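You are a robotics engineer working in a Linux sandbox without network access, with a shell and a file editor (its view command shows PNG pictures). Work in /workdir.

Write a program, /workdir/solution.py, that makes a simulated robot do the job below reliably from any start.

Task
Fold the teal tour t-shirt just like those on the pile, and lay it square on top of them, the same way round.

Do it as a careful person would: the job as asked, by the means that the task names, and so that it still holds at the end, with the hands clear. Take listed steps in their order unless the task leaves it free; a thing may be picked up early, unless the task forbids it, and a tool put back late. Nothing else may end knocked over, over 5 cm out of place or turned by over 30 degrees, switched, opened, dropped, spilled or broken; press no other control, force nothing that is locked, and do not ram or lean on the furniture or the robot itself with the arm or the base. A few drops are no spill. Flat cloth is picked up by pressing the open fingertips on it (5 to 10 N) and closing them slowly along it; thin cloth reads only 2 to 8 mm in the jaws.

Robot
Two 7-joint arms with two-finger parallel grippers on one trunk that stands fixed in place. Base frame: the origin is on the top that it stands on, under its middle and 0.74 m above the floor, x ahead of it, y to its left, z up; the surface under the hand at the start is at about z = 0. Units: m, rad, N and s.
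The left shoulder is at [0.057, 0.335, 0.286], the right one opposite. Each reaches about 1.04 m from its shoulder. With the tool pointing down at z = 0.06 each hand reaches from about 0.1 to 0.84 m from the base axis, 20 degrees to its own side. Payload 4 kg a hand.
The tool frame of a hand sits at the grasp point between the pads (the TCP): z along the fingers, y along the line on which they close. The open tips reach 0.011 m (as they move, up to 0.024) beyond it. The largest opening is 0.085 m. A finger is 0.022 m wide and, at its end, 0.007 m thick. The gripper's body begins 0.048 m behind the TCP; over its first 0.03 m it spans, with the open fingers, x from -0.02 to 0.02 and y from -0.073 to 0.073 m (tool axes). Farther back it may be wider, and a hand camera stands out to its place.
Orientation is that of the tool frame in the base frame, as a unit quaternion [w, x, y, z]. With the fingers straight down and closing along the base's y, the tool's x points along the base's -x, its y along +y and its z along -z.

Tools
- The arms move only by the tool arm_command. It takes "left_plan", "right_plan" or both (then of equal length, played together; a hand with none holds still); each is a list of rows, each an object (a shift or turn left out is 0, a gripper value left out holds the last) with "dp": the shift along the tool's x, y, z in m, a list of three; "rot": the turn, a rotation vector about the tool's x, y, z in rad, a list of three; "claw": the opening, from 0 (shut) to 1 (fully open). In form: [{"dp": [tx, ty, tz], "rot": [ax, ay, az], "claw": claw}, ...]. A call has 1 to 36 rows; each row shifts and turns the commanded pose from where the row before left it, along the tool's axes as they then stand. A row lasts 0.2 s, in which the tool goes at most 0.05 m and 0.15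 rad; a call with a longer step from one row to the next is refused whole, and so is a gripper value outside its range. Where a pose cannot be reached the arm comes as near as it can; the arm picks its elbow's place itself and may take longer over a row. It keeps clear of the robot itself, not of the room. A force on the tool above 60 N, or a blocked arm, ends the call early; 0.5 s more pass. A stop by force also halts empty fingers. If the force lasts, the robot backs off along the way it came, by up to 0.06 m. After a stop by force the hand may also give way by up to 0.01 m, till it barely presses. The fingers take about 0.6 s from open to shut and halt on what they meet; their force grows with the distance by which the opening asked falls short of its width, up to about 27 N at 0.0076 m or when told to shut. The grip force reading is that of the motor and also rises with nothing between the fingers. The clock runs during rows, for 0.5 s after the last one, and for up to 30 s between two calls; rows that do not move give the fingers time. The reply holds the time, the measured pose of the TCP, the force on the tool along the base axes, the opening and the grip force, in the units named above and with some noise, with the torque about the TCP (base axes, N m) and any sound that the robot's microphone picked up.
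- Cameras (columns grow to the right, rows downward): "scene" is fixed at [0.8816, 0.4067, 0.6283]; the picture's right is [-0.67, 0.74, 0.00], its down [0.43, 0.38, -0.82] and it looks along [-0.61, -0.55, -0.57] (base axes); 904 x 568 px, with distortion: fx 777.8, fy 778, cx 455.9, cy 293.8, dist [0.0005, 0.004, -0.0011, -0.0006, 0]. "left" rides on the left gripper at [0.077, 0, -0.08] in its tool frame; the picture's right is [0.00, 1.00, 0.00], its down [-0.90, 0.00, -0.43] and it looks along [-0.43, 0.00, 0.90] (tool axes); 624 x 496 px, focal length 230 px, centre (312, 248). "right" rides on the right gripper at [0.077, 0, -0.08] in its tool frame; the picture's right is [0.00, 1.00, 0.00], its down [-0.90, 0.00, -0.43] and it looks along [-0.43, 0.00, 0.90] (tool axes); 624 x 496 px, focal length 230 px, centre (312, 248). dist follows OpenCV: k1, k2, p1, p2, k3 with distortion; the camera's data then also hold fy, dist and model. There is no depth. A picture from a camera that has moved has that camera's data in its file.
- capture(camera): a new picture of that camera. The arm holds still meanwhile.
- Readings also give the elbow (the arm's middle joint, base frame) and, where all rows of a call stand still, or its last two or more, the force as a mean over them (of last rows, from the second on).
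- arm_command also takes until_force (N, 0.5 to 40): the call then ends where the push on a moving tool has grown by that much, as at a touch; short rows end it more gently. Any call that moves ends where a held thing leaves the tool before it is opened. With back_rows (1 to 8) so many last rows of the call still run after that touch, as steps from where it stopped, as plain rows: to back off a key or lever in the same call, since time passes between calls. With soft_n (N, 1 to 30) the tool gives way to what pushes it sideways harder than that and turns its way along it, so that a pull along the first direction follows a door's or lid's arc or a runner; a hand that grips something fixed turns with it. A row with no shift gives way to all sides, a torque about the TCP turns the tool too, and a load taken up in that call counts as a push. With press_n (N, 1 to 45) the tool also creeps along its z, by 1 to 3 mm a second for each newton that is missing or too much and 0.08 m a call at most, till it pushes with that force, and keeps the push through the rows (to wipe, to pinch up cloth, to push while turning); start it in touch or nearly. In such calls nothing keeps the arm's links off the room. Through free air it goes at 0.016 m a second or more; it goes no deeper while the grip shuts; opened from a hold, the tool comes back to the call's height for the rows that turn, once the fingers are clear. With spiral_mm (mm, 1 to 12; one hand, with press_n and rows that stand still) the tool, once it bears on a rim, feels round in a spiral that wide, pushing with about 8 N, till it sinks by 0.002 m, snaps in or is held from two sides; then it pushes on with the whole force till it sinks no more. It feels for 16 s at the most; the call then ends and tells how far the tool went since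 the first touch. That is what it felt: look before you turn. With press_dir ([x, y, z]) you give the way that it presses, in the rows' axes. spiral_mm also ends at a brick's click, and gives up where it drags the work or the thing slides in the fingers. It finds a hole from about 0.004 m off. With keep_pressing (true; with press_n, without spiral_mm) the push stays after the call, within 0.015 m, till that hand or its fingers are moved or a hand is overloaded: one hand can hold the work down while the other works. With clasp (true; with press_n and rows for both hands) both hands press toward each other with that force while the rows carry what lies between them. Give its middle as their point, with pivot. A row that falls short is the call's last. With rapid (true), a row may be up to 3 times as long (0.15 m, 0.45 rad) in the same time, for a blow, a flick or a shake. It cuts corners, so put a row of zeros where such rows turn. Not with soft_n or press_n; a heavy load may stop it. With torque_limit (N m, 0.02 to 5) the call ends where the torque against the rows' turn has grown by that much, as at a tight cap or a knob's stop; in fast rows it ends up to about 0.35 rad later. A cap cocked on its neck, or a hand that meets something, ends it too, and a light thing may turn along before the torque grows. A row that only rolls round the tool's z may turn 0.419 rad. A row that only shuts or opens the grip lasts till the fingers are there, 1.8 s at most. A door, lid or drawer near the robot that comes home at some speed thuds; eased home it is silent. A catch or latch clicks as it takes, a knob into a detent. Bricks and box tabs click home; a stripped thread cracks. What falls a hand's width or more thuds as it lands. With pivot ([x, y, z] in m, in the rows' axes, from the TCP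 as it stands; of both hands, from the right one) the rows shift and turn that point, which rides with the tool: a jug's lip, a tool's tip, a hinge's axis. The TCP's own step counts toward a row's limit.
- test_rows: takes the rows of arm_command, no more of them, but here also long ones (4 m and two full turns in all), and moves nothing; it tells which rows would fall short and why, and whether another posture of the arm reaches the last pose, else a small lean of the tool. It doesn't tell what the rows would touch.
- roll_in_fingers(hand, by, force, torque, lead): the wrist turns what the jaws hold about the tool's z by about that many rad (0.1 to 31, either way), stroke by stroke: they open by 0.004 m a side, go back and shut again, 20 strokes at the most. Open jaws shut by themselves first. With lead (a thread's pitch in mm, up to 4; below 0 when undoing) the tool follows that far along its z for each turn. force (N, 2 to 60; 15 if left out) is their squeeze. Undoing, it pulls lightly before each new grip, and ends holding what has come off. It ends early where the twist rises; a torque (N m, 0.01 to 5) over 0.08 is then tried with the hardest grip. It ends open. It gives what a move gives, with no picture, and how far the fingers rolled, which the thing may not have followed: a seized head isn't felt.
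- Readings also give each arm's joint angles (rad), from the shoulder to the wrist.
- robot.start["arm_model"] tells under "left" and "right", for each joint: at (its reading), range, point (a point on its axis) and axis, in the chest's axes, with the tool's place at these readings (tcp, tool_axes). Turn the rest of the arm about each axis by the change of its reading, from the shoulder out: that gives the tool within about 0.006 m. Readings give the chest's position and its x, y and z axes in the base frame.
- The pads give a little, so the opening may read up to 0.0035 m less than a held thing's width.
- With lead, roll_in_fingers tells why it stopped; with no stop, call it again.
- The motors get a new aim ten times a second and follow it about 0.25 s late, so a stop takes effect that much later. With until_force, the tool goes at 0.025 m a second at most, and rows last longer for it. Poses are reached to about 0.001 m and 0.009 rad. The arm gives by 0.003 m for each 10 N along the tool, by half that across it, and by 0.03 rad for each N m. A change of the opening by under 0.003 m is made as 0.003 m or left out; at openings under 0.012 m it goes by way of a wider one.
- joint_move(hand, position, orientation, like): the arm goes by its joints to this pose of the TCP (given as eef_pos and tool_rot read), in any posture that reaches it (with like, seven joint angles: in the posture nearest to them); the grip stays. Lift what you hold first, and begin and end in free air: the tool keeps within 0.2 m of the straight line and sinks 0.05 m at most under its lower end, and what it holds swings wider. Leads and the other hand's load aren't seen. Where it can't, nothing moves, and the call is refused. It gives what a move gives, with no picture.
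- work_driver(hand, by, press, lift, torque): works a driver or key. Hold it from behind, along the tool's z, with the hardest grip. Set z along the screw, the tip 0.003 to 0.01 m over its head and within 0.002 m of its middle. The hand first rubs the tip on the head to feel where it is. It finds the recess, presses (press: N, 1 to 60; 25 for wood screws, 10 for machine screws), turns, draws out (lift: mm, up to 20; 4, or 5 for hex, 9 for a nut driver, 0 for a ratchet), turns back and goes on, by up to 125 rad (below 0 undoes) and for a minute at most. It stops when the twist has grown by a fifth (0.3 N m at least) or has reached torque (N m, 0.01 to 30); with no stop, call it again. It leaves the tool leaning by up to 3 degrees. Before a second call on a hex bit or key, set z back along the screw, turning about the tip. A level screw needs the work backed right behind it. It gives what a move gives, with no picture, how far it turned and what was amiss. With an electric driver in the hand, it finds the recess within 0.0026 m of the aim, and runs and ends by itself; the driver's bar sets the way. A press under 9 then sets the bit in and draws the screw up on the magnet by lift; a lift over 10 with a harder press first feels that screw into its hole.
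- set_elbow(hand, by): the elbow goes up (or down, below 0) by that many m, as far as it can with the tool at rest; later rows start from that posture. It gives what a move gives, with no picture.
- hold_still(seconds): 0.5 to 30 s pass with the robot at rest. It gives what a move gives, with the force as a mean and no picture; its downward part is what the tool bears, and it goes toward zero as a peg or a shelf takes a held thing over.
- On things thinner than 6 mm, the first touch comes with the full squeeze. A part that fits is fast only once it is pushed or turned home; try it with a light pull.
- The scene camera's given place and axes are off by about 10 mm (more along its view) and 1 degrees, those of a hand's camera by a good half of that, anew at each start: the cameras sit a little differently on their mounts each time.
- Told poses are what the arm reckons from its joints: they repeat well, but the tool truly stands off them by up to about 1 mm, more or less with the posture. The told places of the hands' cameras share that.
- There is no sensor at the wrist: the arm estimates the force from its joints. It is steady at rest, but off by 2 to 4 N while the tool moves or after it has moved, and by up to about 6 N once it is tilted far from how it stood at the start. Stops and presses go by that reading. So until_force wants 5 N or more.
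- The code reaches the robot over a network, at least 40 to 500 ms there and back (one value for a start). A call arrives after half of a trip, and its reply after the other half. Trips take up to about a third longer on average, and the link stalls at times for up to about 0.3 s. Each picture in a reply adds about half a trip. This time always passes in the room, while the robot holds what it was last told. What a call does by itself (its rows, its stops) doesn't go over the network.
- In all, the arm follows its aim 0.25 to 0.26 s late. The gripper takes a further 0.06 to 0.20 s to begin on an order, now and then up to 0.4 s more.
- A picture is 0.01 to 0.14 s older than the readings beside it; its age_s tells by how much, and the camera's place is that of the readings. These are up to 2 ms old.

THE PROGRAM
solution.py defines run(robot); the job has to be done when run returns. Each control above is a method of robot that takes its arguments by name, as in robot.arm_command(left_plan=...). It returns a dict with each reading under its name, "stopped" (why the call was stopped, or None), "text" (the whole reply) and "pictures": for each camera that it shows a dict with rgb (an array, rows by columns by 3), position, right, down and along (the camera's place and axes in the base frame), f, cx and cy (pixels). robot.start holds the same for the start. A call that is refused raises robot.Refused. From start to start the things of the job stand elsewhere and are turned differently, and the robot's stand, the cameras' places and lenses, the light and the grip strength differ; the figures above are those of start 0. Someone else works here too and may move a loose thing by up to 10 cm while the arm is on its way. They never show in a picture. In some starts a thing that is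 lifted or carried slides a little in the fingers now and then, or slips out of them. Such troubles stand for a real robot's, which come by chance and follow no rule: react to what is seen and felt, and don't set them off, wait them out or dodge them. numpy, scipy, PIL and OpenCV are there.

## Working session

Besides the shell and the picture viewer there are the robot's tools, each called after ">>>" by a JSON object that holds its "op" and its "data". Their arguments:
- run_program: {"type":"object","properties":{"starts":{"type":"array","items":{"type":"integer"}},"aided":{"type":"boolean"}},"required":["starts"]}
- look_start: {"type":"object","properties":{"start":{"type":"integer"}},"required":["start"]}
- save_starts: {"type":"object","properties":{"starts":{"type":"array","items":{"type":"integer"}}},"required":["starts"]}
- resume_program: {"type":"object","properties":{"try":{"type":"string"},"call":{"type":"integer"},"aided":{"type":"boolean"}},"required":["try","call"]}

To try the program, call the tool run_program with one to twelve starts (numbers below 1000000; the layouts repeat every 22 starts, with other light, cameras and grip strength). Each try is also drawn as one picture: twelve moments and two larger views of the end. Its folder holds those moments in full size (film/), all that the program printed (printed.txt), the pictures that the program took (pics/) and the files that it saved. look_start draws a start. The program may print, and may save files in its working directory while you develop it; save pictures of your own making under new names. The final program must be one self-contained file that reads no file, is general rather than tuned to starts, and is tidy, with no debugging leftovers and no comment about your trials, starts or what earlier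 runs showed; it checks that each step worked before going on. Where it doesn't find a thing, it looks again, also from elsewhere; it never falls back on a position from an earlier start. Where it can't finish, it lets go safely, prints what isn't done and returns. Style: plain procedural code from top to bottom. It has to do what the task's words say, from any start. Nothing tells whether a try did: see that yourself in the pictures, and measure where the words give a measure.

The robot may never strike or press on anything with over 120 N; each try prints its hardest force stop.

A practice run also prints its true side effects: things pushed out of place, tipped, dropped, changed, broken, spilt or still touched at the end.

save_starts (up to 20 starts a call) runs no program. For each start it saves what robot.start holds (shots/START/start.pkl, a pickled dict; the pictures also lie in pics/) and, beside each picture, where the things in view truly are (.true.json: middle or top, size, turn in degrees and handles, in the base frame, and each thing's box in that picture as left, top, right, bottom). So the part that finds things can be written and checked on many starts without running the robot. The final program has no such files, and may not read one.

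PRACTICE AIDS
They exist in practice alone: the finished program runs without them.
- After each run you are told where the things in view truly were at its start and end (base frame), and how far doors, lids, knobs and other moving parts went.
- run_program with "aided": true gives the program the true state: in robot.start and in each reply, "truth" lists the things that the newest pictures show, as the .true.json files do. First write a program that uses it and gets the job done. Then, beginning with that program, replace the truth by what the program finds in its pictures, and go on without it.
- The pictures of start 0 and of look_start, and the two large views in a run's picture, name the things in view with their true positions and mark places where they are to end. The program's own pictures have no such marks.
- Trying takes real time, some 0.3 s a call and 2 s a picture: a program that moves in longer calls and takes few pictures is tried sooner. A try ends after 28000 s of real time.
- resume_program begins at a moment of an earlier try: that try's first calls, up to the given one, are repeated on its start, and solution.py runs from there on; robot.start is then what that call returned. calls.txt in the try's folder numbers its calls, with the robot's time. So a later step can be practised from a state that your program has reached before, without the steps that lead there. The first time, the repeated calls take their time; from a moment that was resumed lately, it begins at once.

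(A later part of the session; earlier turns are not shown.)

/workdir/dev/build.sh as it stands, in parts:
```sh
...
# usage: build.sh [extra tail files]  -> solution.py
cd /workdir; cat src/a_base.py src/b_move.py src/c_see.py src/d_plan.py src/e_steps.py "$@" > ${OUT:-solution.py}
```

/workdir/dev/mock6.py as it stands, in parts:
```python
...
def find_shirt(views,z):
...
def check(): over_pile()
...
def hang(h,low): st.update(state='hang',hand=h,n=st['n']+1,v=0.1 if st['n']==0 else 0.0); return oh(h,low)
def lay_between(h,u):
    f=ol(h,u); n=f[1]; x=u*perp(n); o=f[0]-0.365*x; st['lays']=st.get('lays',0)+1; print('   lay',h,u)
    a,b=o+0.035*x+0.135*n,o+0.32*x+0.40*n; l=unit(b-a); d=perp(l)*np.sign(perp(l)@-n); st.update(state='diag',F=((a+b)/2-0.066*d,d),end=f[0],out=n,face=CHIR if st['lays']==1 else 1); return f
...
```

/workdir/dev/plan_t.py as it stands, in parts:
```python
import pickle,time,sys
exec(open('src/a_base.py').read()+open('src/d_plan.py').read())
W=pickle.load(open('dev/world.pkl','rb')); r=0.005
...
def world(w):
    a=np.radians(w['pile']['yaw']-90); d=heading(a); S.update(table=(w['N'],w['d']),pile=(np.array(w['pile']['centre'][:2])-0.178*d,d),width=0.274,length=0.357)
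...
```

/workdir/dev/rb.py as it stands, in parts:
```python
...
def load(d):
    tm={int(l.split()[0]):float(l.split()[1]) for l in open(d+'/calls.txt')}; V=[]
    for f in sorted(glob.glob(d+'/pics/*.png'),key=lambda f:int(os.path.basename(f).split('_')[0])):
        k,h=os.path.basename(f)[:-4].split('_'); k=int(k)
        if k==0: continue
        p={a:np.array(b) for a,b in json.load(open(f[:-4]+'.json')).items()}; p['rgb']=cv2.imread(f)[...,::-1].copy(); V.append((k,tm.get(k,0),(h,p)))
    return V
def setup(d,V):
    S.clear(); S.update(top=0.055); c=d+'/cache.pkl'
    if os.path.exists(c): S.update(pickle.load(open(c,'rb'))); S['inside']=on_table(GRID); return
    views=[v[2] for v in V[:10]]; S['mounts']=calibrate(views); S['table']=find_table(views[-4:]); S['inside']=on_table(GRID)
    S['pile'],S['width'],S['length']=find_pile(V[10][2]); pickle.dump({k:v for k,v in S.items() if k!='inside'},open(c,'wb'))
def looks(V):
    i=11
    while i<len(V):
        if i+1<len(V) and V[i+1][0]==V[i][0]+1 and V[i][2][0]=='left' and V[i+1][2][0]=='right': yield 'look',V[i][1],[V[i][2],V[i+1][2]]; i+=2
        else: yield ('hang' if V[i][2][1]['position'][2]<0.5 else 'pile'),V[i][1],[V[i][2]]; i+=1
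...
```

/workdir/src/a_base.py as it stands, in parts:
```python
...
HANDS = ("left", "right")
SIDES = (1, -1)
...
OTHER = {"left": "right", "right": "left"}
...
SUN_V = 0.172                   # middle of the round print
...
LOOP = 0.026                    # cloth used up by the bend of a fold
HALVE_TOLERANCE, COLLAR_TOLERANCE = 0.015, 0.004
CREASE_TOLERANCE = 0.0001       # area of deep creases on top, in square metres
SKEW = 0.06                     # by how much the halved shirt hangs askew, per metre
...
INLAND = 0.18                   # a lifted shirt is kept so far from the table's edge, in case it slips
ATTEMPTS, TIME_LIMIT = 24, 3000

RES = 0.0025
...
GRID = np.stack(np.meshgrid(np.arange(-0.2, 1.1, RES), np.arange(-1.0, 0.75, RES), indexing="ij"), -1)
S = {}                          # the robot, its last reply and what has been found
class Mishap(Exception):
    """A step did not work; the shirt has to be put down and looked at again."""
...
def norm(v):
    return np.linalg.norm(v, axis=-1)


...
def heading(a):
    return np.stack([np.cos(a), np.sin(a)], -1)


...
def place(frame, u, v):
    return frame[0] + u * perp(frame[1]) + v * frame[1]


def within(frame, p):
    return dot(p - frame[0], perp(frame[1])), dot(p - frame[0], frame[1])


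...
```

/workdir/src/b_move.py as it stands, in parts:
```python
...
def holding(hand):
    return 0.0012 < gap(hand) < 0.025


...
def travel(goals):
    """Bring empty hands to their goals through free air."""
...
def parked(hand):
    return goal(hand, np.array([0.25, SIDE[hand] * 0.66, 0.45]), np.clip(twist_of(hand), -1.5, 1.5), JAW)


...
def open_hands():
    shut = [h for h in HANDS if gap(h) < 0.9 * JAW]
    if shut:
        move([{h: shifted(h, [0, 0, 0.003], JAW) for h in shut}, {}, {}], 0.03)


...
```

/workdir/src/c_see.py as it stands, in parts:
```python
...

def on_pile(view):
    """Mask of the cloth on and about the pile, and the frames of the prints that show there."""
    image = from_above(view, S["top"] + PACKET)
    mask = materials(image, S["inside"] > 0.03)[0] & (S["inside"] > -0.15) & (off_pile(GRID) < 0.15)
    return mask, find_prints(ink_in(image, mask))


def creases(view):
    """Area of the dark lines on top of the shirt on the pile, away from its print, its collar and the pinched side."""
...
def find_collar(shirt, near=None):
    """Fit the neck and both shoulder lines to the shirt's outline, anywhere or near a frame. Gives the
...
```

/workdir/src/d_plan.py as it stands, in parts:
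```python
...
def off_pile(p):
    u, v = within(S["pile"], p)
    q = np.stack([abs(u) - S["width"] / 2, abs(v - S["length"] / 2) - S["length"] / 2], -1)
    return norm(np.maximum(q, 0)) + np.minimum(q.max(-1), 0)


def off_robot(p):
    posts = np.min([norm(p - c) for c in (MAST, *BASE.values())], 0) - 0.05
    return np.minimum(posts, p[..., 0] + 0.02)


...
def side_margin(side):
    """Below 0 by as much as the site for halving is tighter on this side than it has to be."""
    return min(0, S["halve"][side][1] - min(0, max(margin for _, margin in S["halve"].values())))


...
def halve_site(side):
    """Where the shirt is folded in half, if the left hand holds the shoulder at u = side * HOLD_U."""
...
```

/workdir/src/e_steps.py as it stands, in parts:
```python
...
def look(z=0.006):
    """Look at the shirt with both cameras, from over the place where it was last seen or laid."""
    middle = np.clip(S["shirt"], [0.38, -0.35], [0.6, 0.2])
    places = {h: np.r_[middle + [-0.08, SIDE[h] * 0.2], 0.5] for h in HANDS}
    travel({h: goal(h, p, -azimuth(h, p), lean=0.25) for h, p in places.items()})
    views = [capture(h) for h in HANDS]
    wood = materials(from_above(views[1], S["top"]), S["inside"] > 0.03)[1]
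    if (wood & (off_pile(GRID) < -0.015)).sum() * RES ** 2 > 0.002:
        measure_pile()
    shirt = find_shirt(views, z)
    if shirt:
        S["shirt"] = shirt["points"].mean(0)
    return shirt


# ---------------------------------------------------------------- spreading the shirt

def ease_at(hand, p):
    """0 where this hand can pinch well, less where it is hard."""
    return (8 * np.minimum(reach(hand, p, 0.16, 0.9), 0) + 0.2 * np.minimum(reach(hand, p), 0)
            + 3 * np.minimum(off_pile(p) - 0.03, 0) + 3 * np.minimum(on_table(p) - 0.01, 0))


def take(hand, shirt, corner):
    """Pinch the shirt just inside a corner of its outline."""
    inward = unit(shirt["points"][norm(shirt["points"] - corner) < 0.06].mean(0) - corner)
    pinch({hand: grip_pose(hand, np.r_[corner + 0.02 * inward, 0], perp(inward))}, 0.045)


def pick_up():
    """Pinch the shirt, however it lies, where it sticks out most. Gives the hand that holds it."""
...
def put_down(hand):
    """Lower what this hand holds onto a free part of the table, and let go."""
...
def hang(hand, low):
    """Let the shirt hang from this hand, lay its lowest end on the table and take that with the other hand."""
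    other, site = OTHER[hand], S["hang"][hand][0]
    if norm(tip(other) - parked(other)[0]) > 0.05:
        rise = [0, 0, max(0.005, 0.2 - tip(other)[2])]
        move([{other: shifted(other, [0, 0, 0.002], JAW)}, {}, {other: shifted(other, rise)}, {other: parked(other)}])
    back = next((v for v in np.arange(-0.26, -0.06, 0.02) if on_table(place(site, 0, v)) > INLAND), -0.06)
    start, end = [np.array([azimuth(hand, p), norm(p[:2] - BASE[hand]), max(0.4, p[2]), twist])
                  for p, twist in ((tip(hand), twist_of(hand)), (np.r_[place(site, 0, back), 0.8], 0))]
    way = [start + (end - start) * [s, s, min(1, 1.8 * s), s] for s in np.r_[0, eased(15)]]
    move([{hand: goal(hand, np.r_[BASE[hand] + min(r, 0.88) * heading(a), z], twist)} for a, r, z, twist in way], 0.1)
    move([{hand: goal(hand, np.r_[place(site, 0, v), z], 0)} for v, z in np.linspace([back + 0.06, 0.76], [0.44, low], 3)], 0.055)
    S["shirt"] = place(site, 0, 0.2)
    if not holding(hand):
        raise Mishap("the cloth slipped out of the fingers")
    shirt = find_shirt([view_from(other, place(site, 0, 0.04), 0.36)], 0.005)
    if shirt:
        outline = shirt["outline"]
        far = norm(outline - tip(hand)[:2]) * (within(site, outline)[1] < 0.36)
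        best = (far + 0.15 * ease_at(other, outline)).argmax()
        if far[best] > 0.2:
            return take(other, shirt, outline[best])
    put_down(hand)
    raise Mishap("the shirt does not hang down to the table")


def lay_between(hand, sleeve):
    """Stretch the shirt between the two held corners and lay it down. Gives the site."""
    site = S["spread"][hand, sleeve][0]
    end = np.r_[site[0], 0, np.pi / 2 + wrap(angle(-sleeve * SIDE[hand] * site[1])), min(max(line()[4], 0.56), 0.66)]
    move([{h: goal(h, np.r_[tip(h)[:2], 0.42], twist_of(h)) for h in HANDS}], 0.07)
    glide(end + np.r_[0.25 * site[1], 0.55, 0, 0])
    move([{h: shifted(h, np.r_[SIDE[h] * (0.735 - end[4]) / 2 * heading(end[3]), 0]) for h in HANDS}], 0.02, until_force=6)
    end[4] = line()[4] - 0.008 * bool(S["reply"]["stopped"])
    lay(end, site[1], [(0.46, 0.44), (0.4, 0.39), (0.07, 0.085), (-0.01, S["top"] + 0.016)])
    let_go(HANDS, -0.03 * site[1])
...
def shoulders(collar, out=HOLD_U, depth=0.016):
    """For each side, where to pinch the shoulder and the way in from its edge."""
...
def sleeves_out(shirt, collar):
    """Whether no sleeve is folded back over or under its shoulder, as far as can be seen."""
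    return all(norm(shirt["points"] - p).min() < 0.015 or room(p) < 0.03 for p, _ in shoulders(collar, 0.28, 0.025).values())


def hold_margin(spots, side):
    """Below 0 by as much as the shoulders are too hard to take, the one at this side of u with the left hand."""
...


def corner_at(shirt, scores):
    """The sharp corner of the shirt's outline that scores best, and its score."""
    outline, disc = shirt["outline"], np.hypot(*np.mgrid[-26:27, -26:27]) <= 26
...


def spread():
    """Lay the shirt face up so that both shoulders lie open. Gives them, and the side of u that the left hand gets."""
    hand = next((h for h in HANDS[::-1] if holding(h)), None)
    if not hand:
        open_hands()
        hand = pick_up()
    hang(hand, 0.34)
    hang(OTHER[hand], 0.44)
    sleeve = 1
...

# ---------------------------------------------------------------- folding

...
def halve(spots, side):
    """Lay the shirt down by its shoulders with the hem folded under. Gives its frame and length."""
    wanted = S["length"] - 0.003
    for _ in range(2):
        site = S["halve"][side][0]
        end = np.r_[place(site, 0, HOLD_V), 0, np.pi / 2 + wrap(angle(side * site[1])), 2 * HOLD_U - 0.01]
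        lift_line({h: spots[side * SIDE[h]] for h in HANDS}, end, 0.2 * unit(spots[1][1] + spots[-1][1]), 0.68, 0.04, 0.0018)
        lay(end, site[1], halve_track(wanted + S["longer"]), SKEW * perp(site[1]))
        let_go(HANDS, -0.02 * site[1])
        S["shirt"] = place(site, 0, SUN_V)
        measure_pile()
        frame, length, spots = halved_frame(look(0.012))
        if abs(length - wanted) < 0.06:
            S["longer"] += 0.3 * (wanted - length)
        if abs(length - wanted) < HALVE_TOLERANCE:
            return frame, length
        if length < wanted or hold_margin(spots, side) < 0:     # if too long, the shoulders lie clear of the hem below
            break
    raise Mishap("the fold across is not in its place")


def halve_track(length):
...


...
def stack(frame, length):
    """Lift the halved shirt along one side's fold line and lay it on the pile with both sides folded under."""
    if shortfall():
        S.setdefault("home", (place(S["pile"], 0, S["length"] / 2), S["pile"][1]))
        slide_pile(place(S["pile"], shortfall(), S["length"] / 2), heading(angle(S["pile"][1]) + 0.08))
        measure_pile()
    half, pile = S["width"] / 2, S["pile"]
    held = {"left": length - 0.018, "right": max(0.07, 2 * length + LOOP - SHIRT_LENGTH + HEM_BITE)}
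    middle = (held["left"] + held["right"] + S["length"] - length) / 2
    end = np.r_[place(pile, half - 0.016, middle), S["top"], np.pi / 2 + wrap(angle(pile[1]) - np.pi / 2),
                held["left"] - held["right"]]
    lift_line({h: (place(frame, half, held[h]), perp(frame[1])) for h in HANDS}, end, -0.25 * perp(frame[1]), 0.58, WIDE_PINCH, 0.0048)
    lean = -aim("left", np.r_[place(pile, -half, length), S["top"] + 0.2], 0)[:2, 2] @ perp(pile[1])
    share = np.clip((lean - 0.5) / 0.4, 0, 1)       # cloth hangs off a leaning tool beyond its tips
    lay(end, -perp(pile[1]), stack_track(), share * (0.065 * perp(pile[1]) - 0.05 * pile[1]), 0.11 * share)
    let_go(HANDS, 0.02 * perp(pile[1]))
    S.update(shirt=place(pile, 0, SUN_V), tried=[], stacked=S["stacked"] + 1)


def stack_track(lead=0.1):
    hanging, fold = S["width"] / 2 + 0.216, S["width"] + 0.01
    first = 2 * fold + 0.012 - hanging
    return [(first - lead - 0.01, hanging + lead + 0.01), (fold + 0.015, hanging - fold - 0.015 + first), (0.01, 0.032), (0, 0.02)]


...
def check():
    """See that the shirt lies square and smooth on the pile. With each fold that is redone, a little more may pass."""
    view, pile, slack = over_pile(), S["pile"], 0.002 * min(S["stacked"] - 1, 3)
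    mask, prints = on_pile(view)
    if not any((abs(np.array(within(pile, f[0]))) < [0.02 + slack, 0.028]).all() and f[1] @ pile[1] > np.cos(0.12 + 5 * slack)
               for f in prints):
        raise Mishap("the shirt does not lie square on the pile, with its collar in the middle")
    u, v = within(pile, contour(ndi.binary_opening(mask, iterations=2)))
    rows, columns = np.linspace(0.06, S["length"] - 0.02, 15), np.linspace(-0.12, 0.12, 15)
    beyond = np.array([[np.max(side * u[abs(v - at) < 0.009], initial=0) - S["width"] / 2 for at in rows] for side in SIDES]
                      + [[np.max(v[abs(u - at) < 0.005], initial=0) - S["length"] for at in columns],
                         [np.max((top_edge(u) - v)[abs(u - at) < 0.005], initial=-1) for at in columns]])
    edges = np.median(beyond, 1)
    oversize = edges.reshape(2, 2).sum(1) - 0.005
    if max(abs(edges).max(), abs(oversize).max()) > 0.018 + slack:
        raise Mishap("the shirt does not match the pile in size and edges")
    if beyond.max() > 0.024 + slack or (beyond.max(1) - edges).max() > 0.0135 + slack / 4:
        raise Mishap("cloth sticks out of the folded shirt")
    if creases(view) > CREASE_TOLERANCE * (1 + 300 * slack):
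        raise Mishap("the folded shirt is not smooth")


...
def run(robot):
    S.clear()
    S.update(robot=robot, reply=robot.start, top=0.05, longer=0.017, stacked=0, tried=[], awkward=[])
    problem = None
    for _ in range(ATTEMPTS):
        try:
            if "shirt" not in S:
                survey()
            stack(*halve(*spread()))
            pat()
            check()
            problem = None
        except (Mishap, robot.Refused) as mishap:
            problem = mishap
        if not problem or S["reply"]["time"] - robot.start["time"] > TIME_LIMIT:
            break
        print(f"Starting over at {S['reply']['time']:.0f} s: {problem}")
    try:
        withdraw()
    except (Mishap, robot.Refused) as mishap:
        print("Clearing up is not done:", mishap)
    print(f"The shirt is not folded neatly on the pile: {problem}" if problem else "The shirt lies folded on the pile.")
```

View /workdir/pics/t5.png

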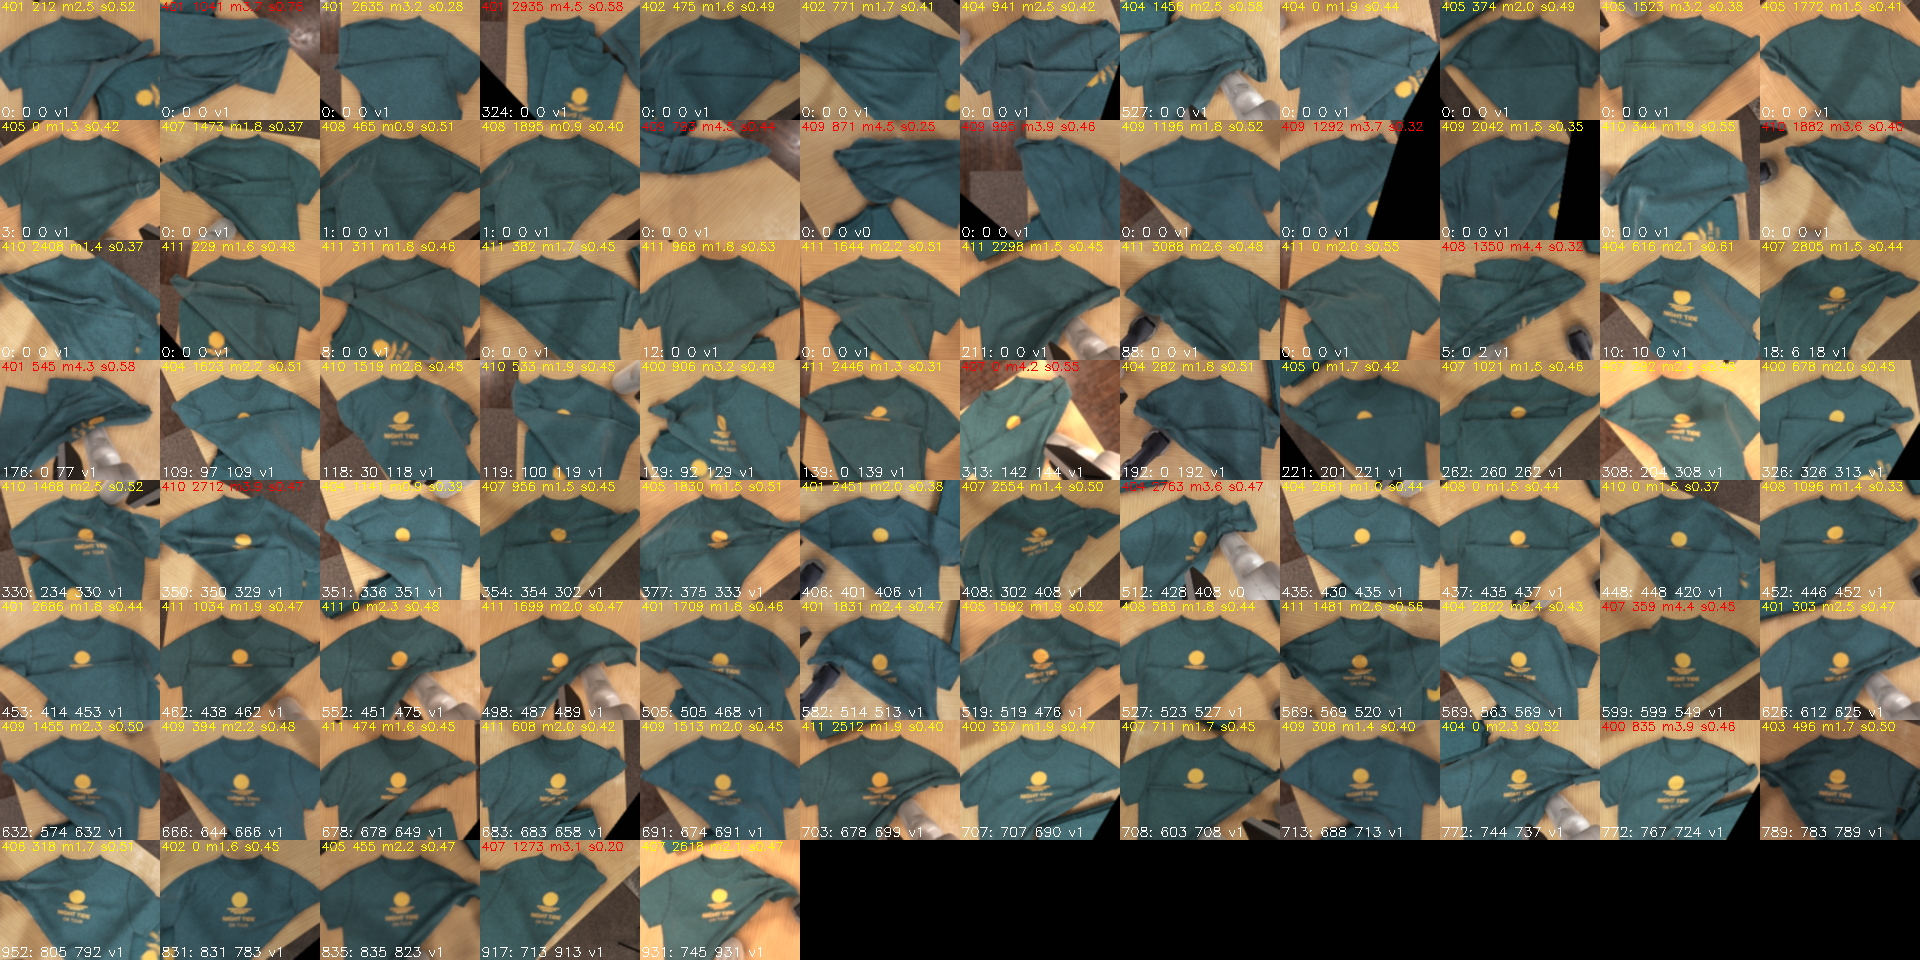

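```bash
cd /workdir; python - <<'E'
import re
def sub(path, a, b):
    s=open(path).read(); assert s.count(a)==1,(path,a,s.count(a)); open(path,'w').write(s.replace(a,b))
E_='src/e_steps.py'; A='src/a_base.py'; C='src/c_see.py'
sub(A,'HALVE_TOLERANCE, COLLAR_TOLERANCE = 0.015, 0.004\nCREASE_TOLERANCE = 0.0001 ','HALVE_TOLERANCE, COLLAR_TOLERANCE = 0.019, 0.005\nCREASE_TOLERANCE = 0.0006 ')
sub(A,'ATTEMPTS, TIME_LIMIT = 24, 3000','ATTEMPTS, TIME_LIMIT = 30, 2900')
sub(C,'''def on_pile(view):''','''def print_shows(shirt, around, radius):
    """Whether there is ink on the shirt near this place. The robot's own pale parts don't count."""
    near = (norm(GRID - around) < radius) & (off_robot(GRID) > 0.02)
    return max(ink[near].sum() for ink in shirt["inks"]) > 6


def on_pile(view):''')
sub(E_,'''    if shirt:
        outline = shirt["outline"]
        tried = sum(0.1 * (norm(outline - p) < 0.04) for p in S["tried"])
        scores = {h: norm(outline - S["shirt"]) + ease_at(h, outline) - tried + 4 * S["spread"][h, 1][1] for h in HANDS}
        hand = max(HANDS, key=lambda h: scores[h].max())
        corner = outline[scores[hand].argmax()]
        if off_pile(corner) > 0.03 and off_pile(outline).max() > 0.09:
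            S["tried"].append(corner)
            travel({OTHER[hand]: parked(OTHER[hand])})
            take(hand, shirt, corner)
            return hand
''','''    if shirt and off_pile(shirt["outline"]).max() > 0.08:
        outline = shirt["outline"][off_pile(shirt["outline"]) > 0.05]
        tried = sum(0.1 * (norm(outline - p) < 0.04) for p in S["tried"][-4:])
        scores = {h: norm(outline - S["shirt"]) + ease_at(h, outline) - tried + 4 * S["spread"][h, 1][1] for h in HANDS}
        hand = max(HANDS, key=lambda h: scores[h].max())
        S["tried"].append(outline[scores[hand].argmax()])
        travel({OTHER[hand]: parked(OTHER[hand])})
        take(hand, shirt, S["tried"][-1])
        return hand
''')
sub(E_,'''    """Let the shirt hang from this hand, lay its lowest end on the table and take that with the other hand."""''',
'''    """Let the shirt hang from this hand, lay its lowest end on the table and take that with the other hand.
    Gives that end's promise: the longer and slimmer it is, the likelier it is a single corner of the shirt."""''')
sub(E_,'''            return take(other, shirt, outline[best])
    put_down(hand)
    raise Mishap("the shirt does not hang down to the table")
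''','''            take(other, shirt, outline[best])
            return far[best] - 0.4 * (norm(shirt["points"] - outline[best]) < 0.12).sum() / (np.pi * (0.12 / RES) ** 2)
    put_down(hand)
    raise Mishap("the shirt does not hang down to the table")


def hang_out(hand):
    """Hang the shirt from this hand, then from each in turn, till its lowest end has enough promise."""
    for holder in (hand, OTHER[hand], hand):
        promise = hang(holder, 0.44)
        if promise > 0.33:
            break
    return promise
''')
s=open(E_).read(); i=s.index('def spread():'); j=s.index('# ---------------------------------------------------------------- folding')
s=s[:i]+'''def late():
    return S["reply"]["time"] - S["robot"].start["time"] > TIME_LIMIT


def spread():
    """Lay the shirt face up so that both shoulders lie open. Gives them, and the side of u that the left hand gets."""
    hand = next((h for h in HANDS[::-1] if holding(h)), None)
    if not hand:
        open_hands()
        hand = pick_up()
    hang(hand, 0.34)
    taker, sleeve, by_hem = OTHER[hand], 1, False       # hand is taken to have the sleeve on that side of u
    while not late():
        promise = hang_out(taker)
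        site = lay_between(hand, sleeve)
        shirt = look()
        if not shirt:
            break
        outline, (misfit, collar) = shirt["outline"], find_collar(shirt)
        frame = (collar[:2], heading(collar[2])) if misfit < 0.004 and min(collar[3:5]) > 0.25 else None
        face = 1 if frame and print_shows(shirt, place(frame, 0, SUN_V), 0.075) else -1
        if face > 0 or frame and misfit < 0.0034:
            spots, by_hem = shoulders(collar), False
            tips = {side * face: corner_at(shirt, -norm(outline - place(frame, side * 0.35, 0.15))) for side in SIDES}
            margins = {s: hold_margin(spots, s) + 0.25 * min(0, side_margin(s) + 0.008) for s in SIDES}
            side = max(SIDES, key=lambda s: (margins[s], S["halve"][s][1]))
            if face > 0 and sleeves_out(shirt, collar):
                if margins[side] > -0.008 - 0.004 * min(len(S["awkward"]), 3):
                    return spots, side
                S["awkward"].append((hand, sleeve))
        else:
            face = 1 if print_shows(shirt, site[0], 0.6) else -1
            along, out = within(site, outline)
            by_hem = not by_hem and promise > 0.355 and (off_pile(outline) < 0.04).sum() * RES > 0.2
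            if by_hem:      # the collar may lie unseen on the pile, if hand had a hem corner: take that again
                tips = {-face * sleeve: corner_at(shirt, -norm(outline - place(site, -sleeve * 0.365, 0)))}
            else:           # take the corner that hung free, as the other sleeve
                corner, score = corner_at(shirt, out + 0.5 * sleeve * along - (out < 0.08))
                tips = {face * (-sleeve if sleeve * within(site, corner)[0] > -0.05 else sleeve): (corner, score)}
        takers = {h: OTHER[h] if by_hem else h for h in HANDS}
        hand, sleeve = max(((h, side) for h in HANDS for side in tips),
                           key=lambda k: (ease_at(takers[k[0]], tips[k[1]][0]) + tips[k[1]][1]
                                          + 3 * min(S["spread"][k][1], 0.03) - 0.08 * S["awkward"].count(k)))
        taker = takers[hand]
        travel({OTHER[taker]: parked(OTHER[taker])})
        take(taker, shirt, tips[sleeve][0])
    raise Mishap("the collar does not come to lie open")


'''+s[j:]
open(E_,'w').write(s)
sub(E_,'''    wanted = S["length"] - 0.003
    for _ in range(2):''','''    wanted, longer = S["length"] + 0.001, S["longer"]
    for _ in range(2):''')
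sub(E_,'halve_track(wanted + S["longer"])','halve_track(wanted + longer)')
sub(E_,'''            S["longer"] += 0.3 * (wanted - length)
''','''            S["longer"] += 0.3 * (wanted - length)
            longer += 0.8 * (wanted - length)
''')
sub(E_,'longer=0.017','longer=0.015')
sub(E_,'stack_track(), share','stack_track(S["width"] + 0.005 + 0.005 * share ** 2), share')
sub(E_,'''def stack_track(lead=0.1):
    hanging, fold = S["width"] / 2 + 0.216, S["width"] + 0.01
''','''def stack_track(fold, lead=0.1):
    hanging = S["width"] / 2 + 0.216
''')
sub(E_,'''    edges = np.median(beyond, 1)
    oversize = edges.reshape(2, 2).sum(1) - 0.005
    if max(abs(edges).max(), abs(oversize).max()) > 0.018 + slack:
        raise Mishap("the shirt does not match the pile in size and edges")
    if beyond.max() > 0.024 + slack or (beyond.max(1) - edges).max() > 0.0135 + slack / 4:
        raise Mishap("cloth sticks out of the folded shirt")
    if creases(view) > CREASE_TOLERANCE * (1 + 300 * slack):
''','''    beyond -= RES                   # the blur of the outline
    edges = np.median(beyond, 1)
    if max(-edges.min(), abs(edges.reshape(2, 2).sum(1)).max()) > 0.022 + slack / 2 or beyond.max() > 0.025 + slack / 2:
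        raise Mishap("the shirt does not match the pile in size and edges")
    level = beyond - np.outer(np.median(beyond[:, 8:] - beyond[:, :7], 1) / 8, np.arange(15))
    if (level.max(1) - np.median(level, 1)).max() > 0.015:
        raise Mishap("cloth sticks out of the folded shirt")
    if creases(view) > CREASE_TOLERANCE:
''')
sub(E_,'''        if not problem or S["reply"]["time"] - robot.start["time"] > TIME_LIMIT:''','''        if not problem or late():''')
E
sed -i 's/^    lay(end, -perp(pile\[1\]), stack_track(S\["width"\] + 0.005 + 0.005 \* share \*\* 2), share/    track = stack_track(S["width"] + 0.005 + 0.005 * share ** 2)\n    lay(end, -perp(pile[1]), track, share/' src/e_steps.py; grep -n "stack_track" -A1 src/e_steps.py; cat dev/mock6.py; sed -n 1,200p dev/mock5.py | cut -c1-220 | head -90
```

```text
354:    track = stack_track(S["width"] + 0.005 + 0.005 * share ** 2)
355-    lay(end, -perp(pile[1]), track, share * (0.065 * perp(pile[1]) - 0.05 * pile[1]), 0.11 * share)
--
360:def stack_track(fold, lead=0.1):
361-    hanging = S["width"] / 2 + 0.216
import sys,os,pickle; sys.path[:0]=['/workdir/dev']
import kin
exec(''.join(open('/workdir/src/%s.py'%n).read() for n in('a_base','b_move','c_see','d_plan','e_steps')))
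W=pickle.load(open('/workdir/dev/world.pkl','rb')); st={}
HALF=[(0,0.021),(0.04,0.017),(0.062,0.009),(0.077,0),(0.206,0.066),(0.361,0.189),(0.268,0.305),(0.23,0.286),(0.233,0.665)]; FULL=HALF+[(-u,v) for u,v in HALF[::-1]]
def poly(P):
    m=np.zeros(GRID.shape[:2],np.uint8); cv2.fillPoly(m,[np.int32(((np.array(P)-CORNER)/RES)[:,::-1].round())],1); return m>0
def find_shirt(views,z):
    k=st['state']; ink=np.zeros(GRID.shape[:2])
    if k=='gone': return None
    if k=='heap': c=np.array(w['heap']['centre'][:2]); m=(norm(GRID-c)<0.1)|poly([w['heap']['neck'][:2],c+[0,0.06],w['heap']['own_corners'][0][:2],c-[0,0.06]])
    if k=='hang': f=S['hang'][st['hand']][0]; v=st['v']; m=poly([place(f,0.04,v),place(f,0.08,v+0.25),place(f,-0.08,v+0.25)]+([place(f,-0.08,v)] if st['n']%2==0 else []))
    if k=='diag':
        m=poly([place(st['F'],*p) for p in FULL])&((GRID-st['end'])@st['out']>-0.02)
        if st['face']>0: ink[norm(GRID-place(st['F'],0,SUN_V))<0.03]=1
    if k=='half': m=poly([place(st['F'],*p) for p in FULL])&(within(st['F'],GRID)[1]<0.351)
    hid=off_pile(GRID)<0.015; m&=~hid&(S['inside']>-0.01)
    return dict(mask=m,points=GRID[m],outline=contour(m),hidden=hid,inks=[ink])
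def capture(h): return h,None
calibrate=lambda v:None; find_table=lambda v:(w['N'],w['d']); pile_height=lambda a,v:0.055; from_above=lambda *a:None; materials=lambda *a:(None,GRID[...,0]>9); print_frame=lambda s:st['F']
def find_pile(v,near=None):
    if near: return near,0.273,0.357
    d=heading(np.radians(w['pile']['yaw']-90)); return (np.array(w['pile']['centre'][:2])-0.175*d,d),0.273,0.357
def check(): over_pile()
def on_pile(v): return None,[S["pile"]]
oh,ol,ov=hang,lay_between,lay
def hang(h,low): st.update(state='hang',hand=h,n=st['n']+1,v=0.1 if st['n']==0 else 0.0); return oh(h,low)
def lay_between(h,u):
    f=ol(h,u); n=f[1]; x=u*perp(n); o=f[0]-0.365*x; st['lays']=st.get('lays',0)+1; print('   lay',h,u)
    a,b=o+0.035*x+0.135*n,o+0.32*x+0.40*n; l=unit(b-a); d=perp(l)*np.sign(perp(l)@-n); st.update(state='diag',F=((a+b)/2-0.066*d,d),end=f[0],out=n,face=CHIR if st['lays']==1 else 1); return f
def lay(end,out,track,*a):
    ov(end,out,track,*a); st.update(state='half',F=(end[:2]-HOLD_V*out,out))
    want={h:end[:2]+SIDE[h]*end[4]/2*heading(end[3]) for h in HANDS}
    short=max(norm(goal(h,np.r_[want[h]+s*out,end[2]+z],0)[0][:2]-want[h]-s*out) for h in HANDS for s,z in track)
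    if short>0.01: print('   clipped by %.3f'%short,sys._getframe(1).f_code.co_name)
def halved_frame(s): return st['F'],0.35,None
def halve(spots,side,old=halve): print('   halve side',side,'t %.0f'%m.t); return old(spots,side)
class M(kin.Mock):
    def arm_command(s,**k):
        s.flag=False; r=super().arm_command(**k)
        if s.flag:
            f=sys._getframe(2); names=[]
            while f and f.f_code.co_name!='run': names.append(f.f_code.co_name); f=f.f_back
            print('        in','<'.join(names[:4]),[np.round(r[h+'_eef_pos'],2).tolist() for h in HANDS],[r[h+'_joint angles'] for h in HANDS] if V else '')
        return r
SLEEVE=os.environ.get('SLEEVE'); CHIR=int(os.environ.get('CHIR',1)); V=os.environ.get('V'); ATTEMPTS=1
for i in (list(map(int,sys.argv[1:])) or range(22)):
    w=W[i]; m=M(i); m.start['time']=0; st.clear(); st.update(state='heap',n=0); print('=====',i); run(m); print('   t %.0f'%m.t)
import sys,os; sys.path[:0]=['/workdir','/workdir/dev']
os.makedirs('/tmp/m',exist_ok=True); os.chdir('/tmp/m')
import kin, solution as s, numpy as np, cv2
S=s.S; st={}
HALF=[(0,0.021),(0.04,0.017),(0.062,0.009),(0.077,0),(0.206,0.066),(0.361,0.189),(0.268,0.305),(0.23,0.286),(0.233,0.665)]
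def setmask(P):
    m=np.zeros(s.GX.shape,np.uint8); cv2.fillPoly(m,[np.int32(((np.array(P)-s.G0)/s.RES)[:,::-1].round())],1); return m>0
ol=s.look
def look(name,hs=s.HANDS,at=None):
    s.cloth=lambda ims:(mask(name,at),None); ol(name,hs,at); print('  look',name,'t=%.0f'%m.t)
def mask(name,at):
    if name=='heap': return setmask([(0.5,-0.5),(0.7,-0.5),(0.7,-0.3),(0.5,-0.3)])
    if name=='end':
        a=np.array(list(at.values())[0][:2])+[0.1,0]; a[1]*=0.85; return setmask([a+[0.06,0],a+[-0.06,0],(0.45,0)])
    F=st['F']; P=HALF+[(-u,v) for u,v in HALF[::-1]]; k=setmask([s.at(F,*p) for p in P]); U,V=(s.G-F[0])@s.perp(F[1]),(s.G-F[0])@F[1]
    if name=='diag': k&=(s.G-st['end'])@st['n']>-0.02
    if name in('half','e1','mid','byfold','bycollar'): st['short']=True
    if name in('full','side'): st['short']=False; st['narrow']=False
    if name=='jap': st['narrow']=True
    if st.get('short'): k&=V<0.36
    if st.get('narrow'): k&=abs(U)<0.14
    S['T']['neck']=list(s.at(F,0,0.02))+[0]; return k
s.look=look; s.find_print=lambda im,m:st['F']; s.calibrate=lambda v:S['cal']
op=s.pinch
def pinch(spots,*a,**k):
    r=op(spots,*a,**k); st['a']=s.hands(); return True
s.pinch=pinch; olay=s.lay
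def lay(end,a1,n,*a,**k):
    olay(end,a1,n,*a,**k); st['end'],st['n']=end,n
    if 'F' not in st:
        sg=st['hand']; A,B=end+sg*0.37*s.vec(a1),end-sg*0.37*s.vec(a1); e=s.unit(A-B); d=0.62*e-0.785*n; l=0.785*e+0.62*n
        st['F']=(A-0.22*l-0.65*d,s.unit(d)); return
    c,a0=st['a'][:2]; R=s.rv([0,0,a1-a0])[:2,:2]; st['F']=(end+R@(st['F'][0]-c),R@st['F'][1])
s.lay=lay; on=s.note
def note(r,tag=''):
    if m.flag: print('     in',tag,[r[h+'_joint angles'] for h in s.HANDS],[np.round(r[h+'_eef_pos'],2) for h in s.HANDS]); m.flag=False
    return on(r,tag)
s.note=note; ost=s.stretch
def stretch(most,force=6):
    return 0.74 if most>0.15 else 0.6 if most>0.08 else 0.37
s.stretch=stretch; od=s.diag_lay
def diag_lay():
    S['T']['own_corners']=[[0.4,0,0]]*4; S['T']['own_corners'][st['h']]=list(s.tip('left')); S['T']['own_corners'][st['h']+2]=list(s.tip('right')); od()
s.diag_lay=diag_lay
for v in map(int,sys.argv[2:]):
    m=kin.Mock(21); m.flag=False; m.start['variant']=v; m.truth=[m.truth[0]]; m.start['truth']=m.truth; st.clear(); st['hand']=1; st['h']=int(sys.argv[1]); print('=====',v); s.run(m)
```

```bash
cd /workdir; python - <<'E'
def sub(path, a, b):
    s=open(path).read(); assert s.count(a)==1,(path,a,s.count(a)); open(path,'w').write(s.replace(a,b))
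E_='src/e_steps.py'; A='src/a_base.py'
sub(E_,'''def late():
    return S["reply"]["time"] - S["robot"].start["time"] > TIME_LIMIT
''','''def late(needed=0):
    return S["reply"]["time"] - S["robot"].start["time"] + needed > TIME_LIMIT
''')
sub(E_,'''    for _ in range(ATTEMPTS):
        try:''','''    for _ in range(ATTEMPTS):
        stacked = S["stacked"]
        try:''')
sub(E_,'''        if not problem or late():''','''        if not problem or late(REFOLD_TIME if S["stacked"] > stacked else 0):''')
sub(A,'ATTEMPTS, TIME_LIMIT = 30, 2900','ATTEMPTS, TIME_LIMIT = 30, 2900\nREFOLD_TIME = 400               # a folded shirt is not taken off the pile again with less time left')
E
cat > dev/rb11.py <<'E'
import sys; __name__='x'; exec(open('/workdir/dev/rb.py').read())
for d in sorted(glob.glob('runs/024_*')):
    setup(d,None); L=pickle.load(open(d+'/looks.pkl','rb')); S['stacked']=1
    for i,r in enumerate(L):
        if r['kind']=='lay' and (d[-3:],int(r['t'])) in (('404',282),('404',616),('407',2805),('404',1623),('410',533),('411',2446),('400',906),('410',1519),('411',229),('411',311)):
            S['pile']=r['pile']; sh=find_shirt(r['views'],0.006); c=r['c']; p=place((c[:2],heading(c[2])),0,SUN_V)
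            print(d[-3:],r['t'],print_shows(sh,p,0.075),[round(k[(norm(GRID-p)<0.075)].sum()) for k in sh['inks']])
        if r['kind']!='pile': continue
        j=i-1
        while j>=0 and L[j]['kind']=='pile': j-=1
        if not (L[j]['kind']=='half' and L[j].get('print')): continue
        S['pile']=L[j]['pile'] if j==i-1 else r['pile']; over_pile=lambda:r['views'][0]
        try: check(); print('   ',d[-3:],int(r['t']),'pass')
        except Mishap as e: print('   ',d[-3:],int(r['t']),e)
E
(python dev/rb11.py > /tmp/a.txt 2>&1 & timeout 280 python dev/mock6.py 5 11 14 15 > /tmp/b.txt 2>&1; wait); cat /tmp/a.txt /tmp/b.txt
```

```text
    400 464 pass
    400 484 pass
400 906.6 True [92, 128]
    400 0 the shirt does not lie square on the pile, with its collar in the middle
    400 0 pass
    400 0 the shirt does not lie square on the pile, with its collar in the middle
    401 429 pass
    402 0 pass
    403 0 the shirt does not lie square on the pile, with its collar in the middle
    403 0 pass
    403 0 the shirt does not lie square on the pile, with its collar in the middle
404 282.6 False [0, 0]
404 616.9 True [10, 0]
404 1623.2 True [97, 110]
    404 1749 pass
    404 0 pass
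    405 571 the shirt does not lie square on the pile, with its collar in the middle
    405 1955 the shirt does not match the pile in size and edges
    405 0 pass
    406 0 pass
    407 782 the shirt does not match the pile in size and edges
    407 820 the shirt does not match the pile in size and edges
    407 848 the shirt does not match the pile in size and edges
    407 868 the shirt does not match the pile in size and edges
    407 2684 the shirt does not match the pile in size and edges
    407 2705 the shirt does not match the pile in size and edges
407 2805.8 True [6, 17]
    408 713 pass
    408 1227 pass
    408 0 pass
    409 448 the shirt does not match the pile in size and edges
    409 518 pass
    409 1579 the shirt does not match the pile in size and edges
    409 1642 pass
410 533.5 True [100, 119]
410 1519.1 True [30, 118]
    410 1636 the shirt does not match the pile in size and edges
411 229.7 False [0, 0]
411 311.5 False [0, 0]
    411 1120 the shirt does not lie square on the pile, with its collar in the middle
    411 1181 pass
    411 1827 pass
411 2446.7 True [0, 140]
    411 0 the shirt does not lie square on the pile, with its collar in the middle
===== 5
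   !!!!  {'left': array([0., 0.]), 'right': array([0., 0.])} gap 0.31 low 0.65 post 0.10
        in sweep<glide<lay<lay [[0.1, -0.17, 0.52], [0.0, -0.89, 0.52]] 
   !!!!  {'left': array([0.006, 0.02 ]), 'right': array([0.004, 0.013])} gap 0.45 low 0.39 post 0.28
        in let_go<lay_between<lay_between<spread [[0.59, -0.23, 0.18], [0.49, -0.96, 0.18]] 
   lay left 1
   halve side 1 t 162
   clipped by 0.041 halve
   !!!!  {'left': array([0., 0.]), 'right': array([0., 0.])} gap 0.11 low 0.40 post 0.25
        in pinch<lift_line<stack [[0.46, -0.25, 0.09], [0.22, -0.2, 0.09]] 
   !!!!  {'left': array([0., 0.]), 'right': array([0., 0.])} gap 0.12 low 0.33 post 0.25
        in pinch<lift_line<stack [[0.46, -0.25, 0.02], [0.22, -0.2, 0.03]] 
   !!!!  {'left': array([0., 0.]), 'right': array([0., 0.])} gap 0.12 low 0.34 post 0.19
        in sweep<glide<lift_line<stack [[0.4, -0.48, 0.59], [0.2, -0.48, 0.6]] 
   clipped by 0.029 stack
The shirt lies folded on the pile.
   t 293
===== 11
   lay left 1
   halve side 1 t 161
   !!!!  {'left': array([0., 0.]), 'right': array([0., 0.])} gap 0.25 low 0.69 post 0.08
        in sweep<glide<lay<lay [[0.09, -0.15, 0.65], [0.31, -0.47, 0.65]] 
   !!!!  {'left': array([0., 0.]), 'right': array([0., 0.])} gap 0.22 low 0.35 post 0.08
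        in sweep<lay<lay<halve [[0.18, -0.14, 0.04], [0.42, -0.45, 0.04]] 
The shirt lies folded on the pile.
   t 284
===== 14
   lay left 1
   halve side 1 t 157
   clipped by 0.074 halve
The shirt lies folded on the pile.
   t 292
===== 15
   !!!!  {'left': array([0.005, 0.015]), 'right': array([0.004, 0.014])} gap 0.47 low 0.39 post 0.30
        in let_go<lay_between<lay_between<spread [[0.61, -0.13, 0.18], [0.68, -0.85, 0.18]] 
   lay left 1
   halve side 1 t 161
   !!!!  {'left': array([0.   , 0.001]), 'right': array([0.   , 0.001])} gap 0.22 low 0.64 post 0.07
        in sweep<glide<lay<lay [[0.08, -0.13, 0.65], [0.35, -0.41, 0.65]] 
   !!!!  {'left': array([0., 0.]), 'right': array([0., 0.])} gap 0.22 low 0.35 post 0.08
        in sweep<lay<lay<halve [[0.17, -0.1, 0.04], [0.45, -0.37, 0.04]] 
   clipped by 0.014 stack
The shirt lies folded on the pile.
   t 358
```

```bash
cd /workdir; grep -n -E "SPREAD|HALVED|TEXT|ERR|RESULT|MISHAP|PILEFIT" runs/021_start143/log.txt | cut -c1-260 | head -40; grep -n "post" dev/kin.py | cut -c1-260; cat > dev/m6.py <<'E'
import sys,pickle
exec(''.join(open('/workdir/src/%s.py'%n).read() for n in('a_base','b_move','c_see','d_plan','e_steps')))
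W=pickle.load(open('/workdir/dev/world.pkl','rb'))
for i in range(22):
    w=W[i]; d=heading(np.radians(w['pile']['yaw']-90)); S.update(table=(w['N'],w['d']),pile=(np.array(w['pile']['centre'][:2])-0.175*d,d),width=0.273,length=0.357,top=0.055)
    print(i,[round(float(halve_site(s)[1]),3) for s in SIDES])
E
python dev/m6.py | paste - - - -; cat runs/024_start407/calls.txt | awk '$2>1440 && $2<1650' | tr '\n' ';' | cut -c1-1500
```

```text
27:  PILEFIT [0.62, 0.028] 122.9 [0.273, 0.358, 0.051] margins [0.027, 0.023, 0.015, -0.003, 0.003, 0.008, -0.034, -0.008]
38:  PILEFIT [0.621, 0.028] 122.9 [0.273, 0.358, 0.051] margins [0.027, 0.023, 0.015, -0.003, 0.003, 0.008, -0.034, -0.008]
51:   ERR [0.011, 0.0]
68:   ERR [0.0, 0.01]
135:   TEXT time: 225.2 left_eef_pos: [0.8951, 0.1355, 0.139] left_tool_rot: [0.127, 0.896, 0.384, 0.183] left_contact_force: [-0.1, 0.0, -1.7] left_wrist_torque: [-0.12, 0.04, 0.04] left_finger_gap: 0.0851 left_grip_force: 0.1 left_joint angles: [0.236, 1.37,
136:   ERR [0.04, 0.02]
181:   TEXT time: 294.5 left_eef_pos: [0.8909, 0.1322, 0.1486] left_tool_rot: [0.152, -0.536, 0.815, -0.16] left_contact_force: [1.7, 0.4, -1.3] left_wrist_torque: [-0.16, 0.25, 0.02] left_finger_gap: 0.0851 left_grip_force: 0.2 left_joint angles: [0.234, 1.36
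182:   ERR [0.03, 0.019]
192:  SPREAD side 1
218:  PILEFIT [0.621, 0.028] 122.9 [0.273, 0.358, 0.051] margins [0.027, 0.023, 0.015, -0.003, 0.003, 0.008, -0.034, -0.008]
225:  HALVED L 0.347 top [0.067, 0.023, 0.017, 0.017, -0.003, 0.013, 0.038] corners [[-0.212, 0.066], [0.235, 0.054], [-0.198, 0.327], [0.266, 0.327]] hem [[-0.203, 0.076], [0.167, 0.097]] sleeves [[-0.227, 0.157], [0.245, 0.18]] neck [[0.005, 0.018]] top 0.04
233:   TEXT time: 373.3 left_eef_pos: [0.4392, -0.2603, 0.1597] left_tool_rot: [0.002, 0.99, -0.139, 0.0] left_contact_force: [0.7, -0.7, 0.2] left_wrist_torque: [0.06, 0.13, 0.13] left_finger_gap: 0.0851 left_grip_force: 0.0 left_joint angles: [0.993, 1.168, 
234:   ERR [0.001, 0.02]
241:   TEXT time: 383.9 left_eef_pos: [0.3558, -0.3629, 0.3774] left_tool_rot: [0.218, 0.959, -0.13, 0.128] left_contact_force: [0.5, 1.3, -0.6] left_wrist_torque: [-0.22, 0.28, -0.1] left_finger_gap: 0.0061 left_grip_force: 21.3 left_joint angles: [1.096, 0.7
242:   ERR [0.23, 0.361]
254:  RESULT sun [0.018, 0.156] turn 2.4
255:  RESULT stacked out 0.031 corners [[-0.15, 0.032], [0.15, 0.035], [-0.145, 0.364], [0.132, 0.336]] hem [[-0.081, 0.107], [0.126, 0.061]] sleeves [[-0.047, 0.16], [-0.002, 0.086]] neck [[0.0, 0.011]] top 0.100 open 0.32
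261:  MISHAP check the shirt does not match the pile in size and edges
284:   ERR [0.0, 0.009]
334:  PILEFIT [0.62, 0.028] 123.0 [0.273, 0.358, 0.051] margins [0.027, 0.023, 0.015, -0.003, 0.003, 0.008, -0.034, -0.008]
373:   TEXT time: 571.0 left_eef_pos: [0.8917, 0.1329, 0.1464] left_tool_rot: [0.166, -0.467, 0.857, -0.144] left_contact_force: [1.0, 0.4, -1.1] left_wrist_torque: [-0.1, 0.05, -0.02] left_finger_gap: 0.0851 left_grip_force: 0.0 left_joint angles: [0.244, 1.3
374:   ERR [0.029, 0.02]
419:   TEXT time: 643.1 left_eef_pos: [0.3867, 0.508, 0.182] left_tool_rot: [-0.001, 0.974, 0.228, -0.001] left_contact_force: [0.2, 0.1, 0.0] left_wrist_torque: [-0.01, 0.26, -0.01] left_finger_gap: 0.0851 left_grip_force: 0.1 left_joint angles: [-0.115, 0.32
420:   ERR [0.001, 0.013]
472:  PILEFIT [0.622, 0.027] 123.1 [0.273, 0.358, 0.051] margins [0.027, 0.023, 0.015, -0.003, 0.003, 0.008, -0.034, -0.008]
475:  SPREAD side -1
501:  PILEFIT [0.622, 0.028] 123.1 [0.273, 0.358, 0.051] margins [0.027, 0.023, 0.015, -0.003, 0.003, 0.008, -0.034, -0.008]
510:  PILEFIT [0.621, 0.027] 123.1 [0.273, 0.358, 0.051] margins [0.027, 0.023, 0.015, -0.003, 0.003, 0.008, -0.034, -0.008]
513:  HALVED L 0.358 top [0.051, 0.015, -0.004, 0.022, 0.01, 0.037, 0.071] corners [[-0.23, 0.059], [0.226, 0.091], [-0.238, 0.345], [0.223, 0.346]] hem [[-0.204, 0.08], [0.216, 0.098]] sleeves [[-0.273, 0.123], [0.192, 0.229]] neck [[-0.008, 0.015]] top 0.056
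536:  RESULT sun [0.006, 0.16] turn -1.6
537:  RESULT stacked out 0.019 corners [[-0.102, 0.001], [0.128, 0.033], [-0.112, 0.361], [0.129, 0.358]] hem [[-0.004, 0.09], [0.046, 0.089]] sleeves [[-0.056, 0.143], [-0.029, 0.169]] neck [[-0.005, 0.019]] top 0.108 open 0.28
580:  RESULT sun [0.005, 0.16] turn -1.0
581:  RESULT patted out 0.019 corners [[-0.103, 0.0], [0.13, 0.03], [-0.113, 0.361], [0.13, 0.357]] hem [[-0.004, 0.091], [0.046, 0.089]] sleeves [[-0.056, 0.143], [-0.03, 0.169]] neck [[-0.007, 0.018]] top 0.100 open 0.29
50:        cur={h:s.arm[h].fk(s.arm[h].q)[:2] for h in plans}; worst={h:(0,0) for h in plans}; gap=9; low=9; post=9
61:                post=min(post,*[segd(L[-1][j],L[-1][j+1],np.zeros(3),np.array([0,0,1.2])) for j in range(3)])
64:        if max(w[0] for w in worst.values())>0.003 or max(w[1] for w in worst.values())>0.03 or gap<0.13 or low<0.07 or post<0.1: s.flag=True; print('   !!!! ',{h:np.round(w,3) for h,w in worst.items()},'gap %.2f low %.2f post %.2f'%(gap,low,post))
0 [0.027, 0.037]	1 [0.028, 0.043]	2 [-0.03, -0.036]	3 [0.02, 0.027]
4 [0.043, 0.053]	5 [-0.015, -0.011]	6 [0.046, 0.036]	7 [0.01, 0.022]
8 [-0.03, -0.021]	9 [0.022, 0.027]	10 [0.011, 0.016]	11 [-0.034, -0.008]
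12 [0.046, 0.036]	13 [-0.008, 0.008]	14 [-0.044, -0.05]	15 [-0.034, -0.011]
16 [0.006, 0.018]	17 [-0.011, 0.015]	18 [0.033, 0.045]	19 [0.045, 0.036]
20 [-0.012, 0.01]	21 [0.069, 0.056]		
510 1442.4 s arm_command;511 1443.5 s arm_command;512 1446.0 s arm_command;513 1448.9 s arm_command;514 1450.1 s arm_command;515 1452.4 s joint_move;516 1456.8 s joint_move;517 1456.8 s capture;518 1457.0 s capture;519 1461.6 s joint_move;520 1468.2 s joint_move;521 1469.2 s arm_command;522 1473.0 s arm_command;523 1478.9 s arm_command;524 1482.4 s arm_command;525 1487.2 s joint_move;526 1487.2 s capture;527 1493.1 s joint_move;528 1494.5 s arm_command;529 1498.3 s arm_command;530 1500.5 s arm_command;531 1506.0 s arm_command;532 1510.2 s arm_command;533 1513.2 s joint_move;534 1513.3 s capture;535 1517.1 s joint_move;536 1518.2 s arm_command;537 1522.6 s arm_command;538 1523.6 s arm_command;539 1526.0 s arm_command;540 1531.0 s arm_command;541 1535.6 s arm_command;542 1539.2 s joint_move;543 1539.3 s capture;544 1543.3 s joint_move;545 1544.4 s arm_command;546 1548.2 s arm_command;547 1550.8 s arm_command;548 1555.9 s arm_command;549 1559.7 s arm_command;550 1561.6 s arm_command;551 1563.9 s joint_move;552 1567.9 s joint_move;553 1568.0 s capture;554 1568.0 s capture;555 1572.7 s joint_move;556 1576.4 s joint_move;557 1577.3 s arm_command;558 1581.1 s arm_command;559 1585.6 s arm_command;560 1589.1 s arm_command;561 1593.8 s joint_move;562 1593.9 s capture;563 1598.4 s joint_move;564 1599.3 s arm_command;565 1603.1 s arm_command;566 1606.1 s arm_command;567 1612.2 s arm_command;568 1616.3 s arm_command;569 1620.4 s joint_move;570 1620.5 s capture;571 1626.0 s joint_move;572 
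```

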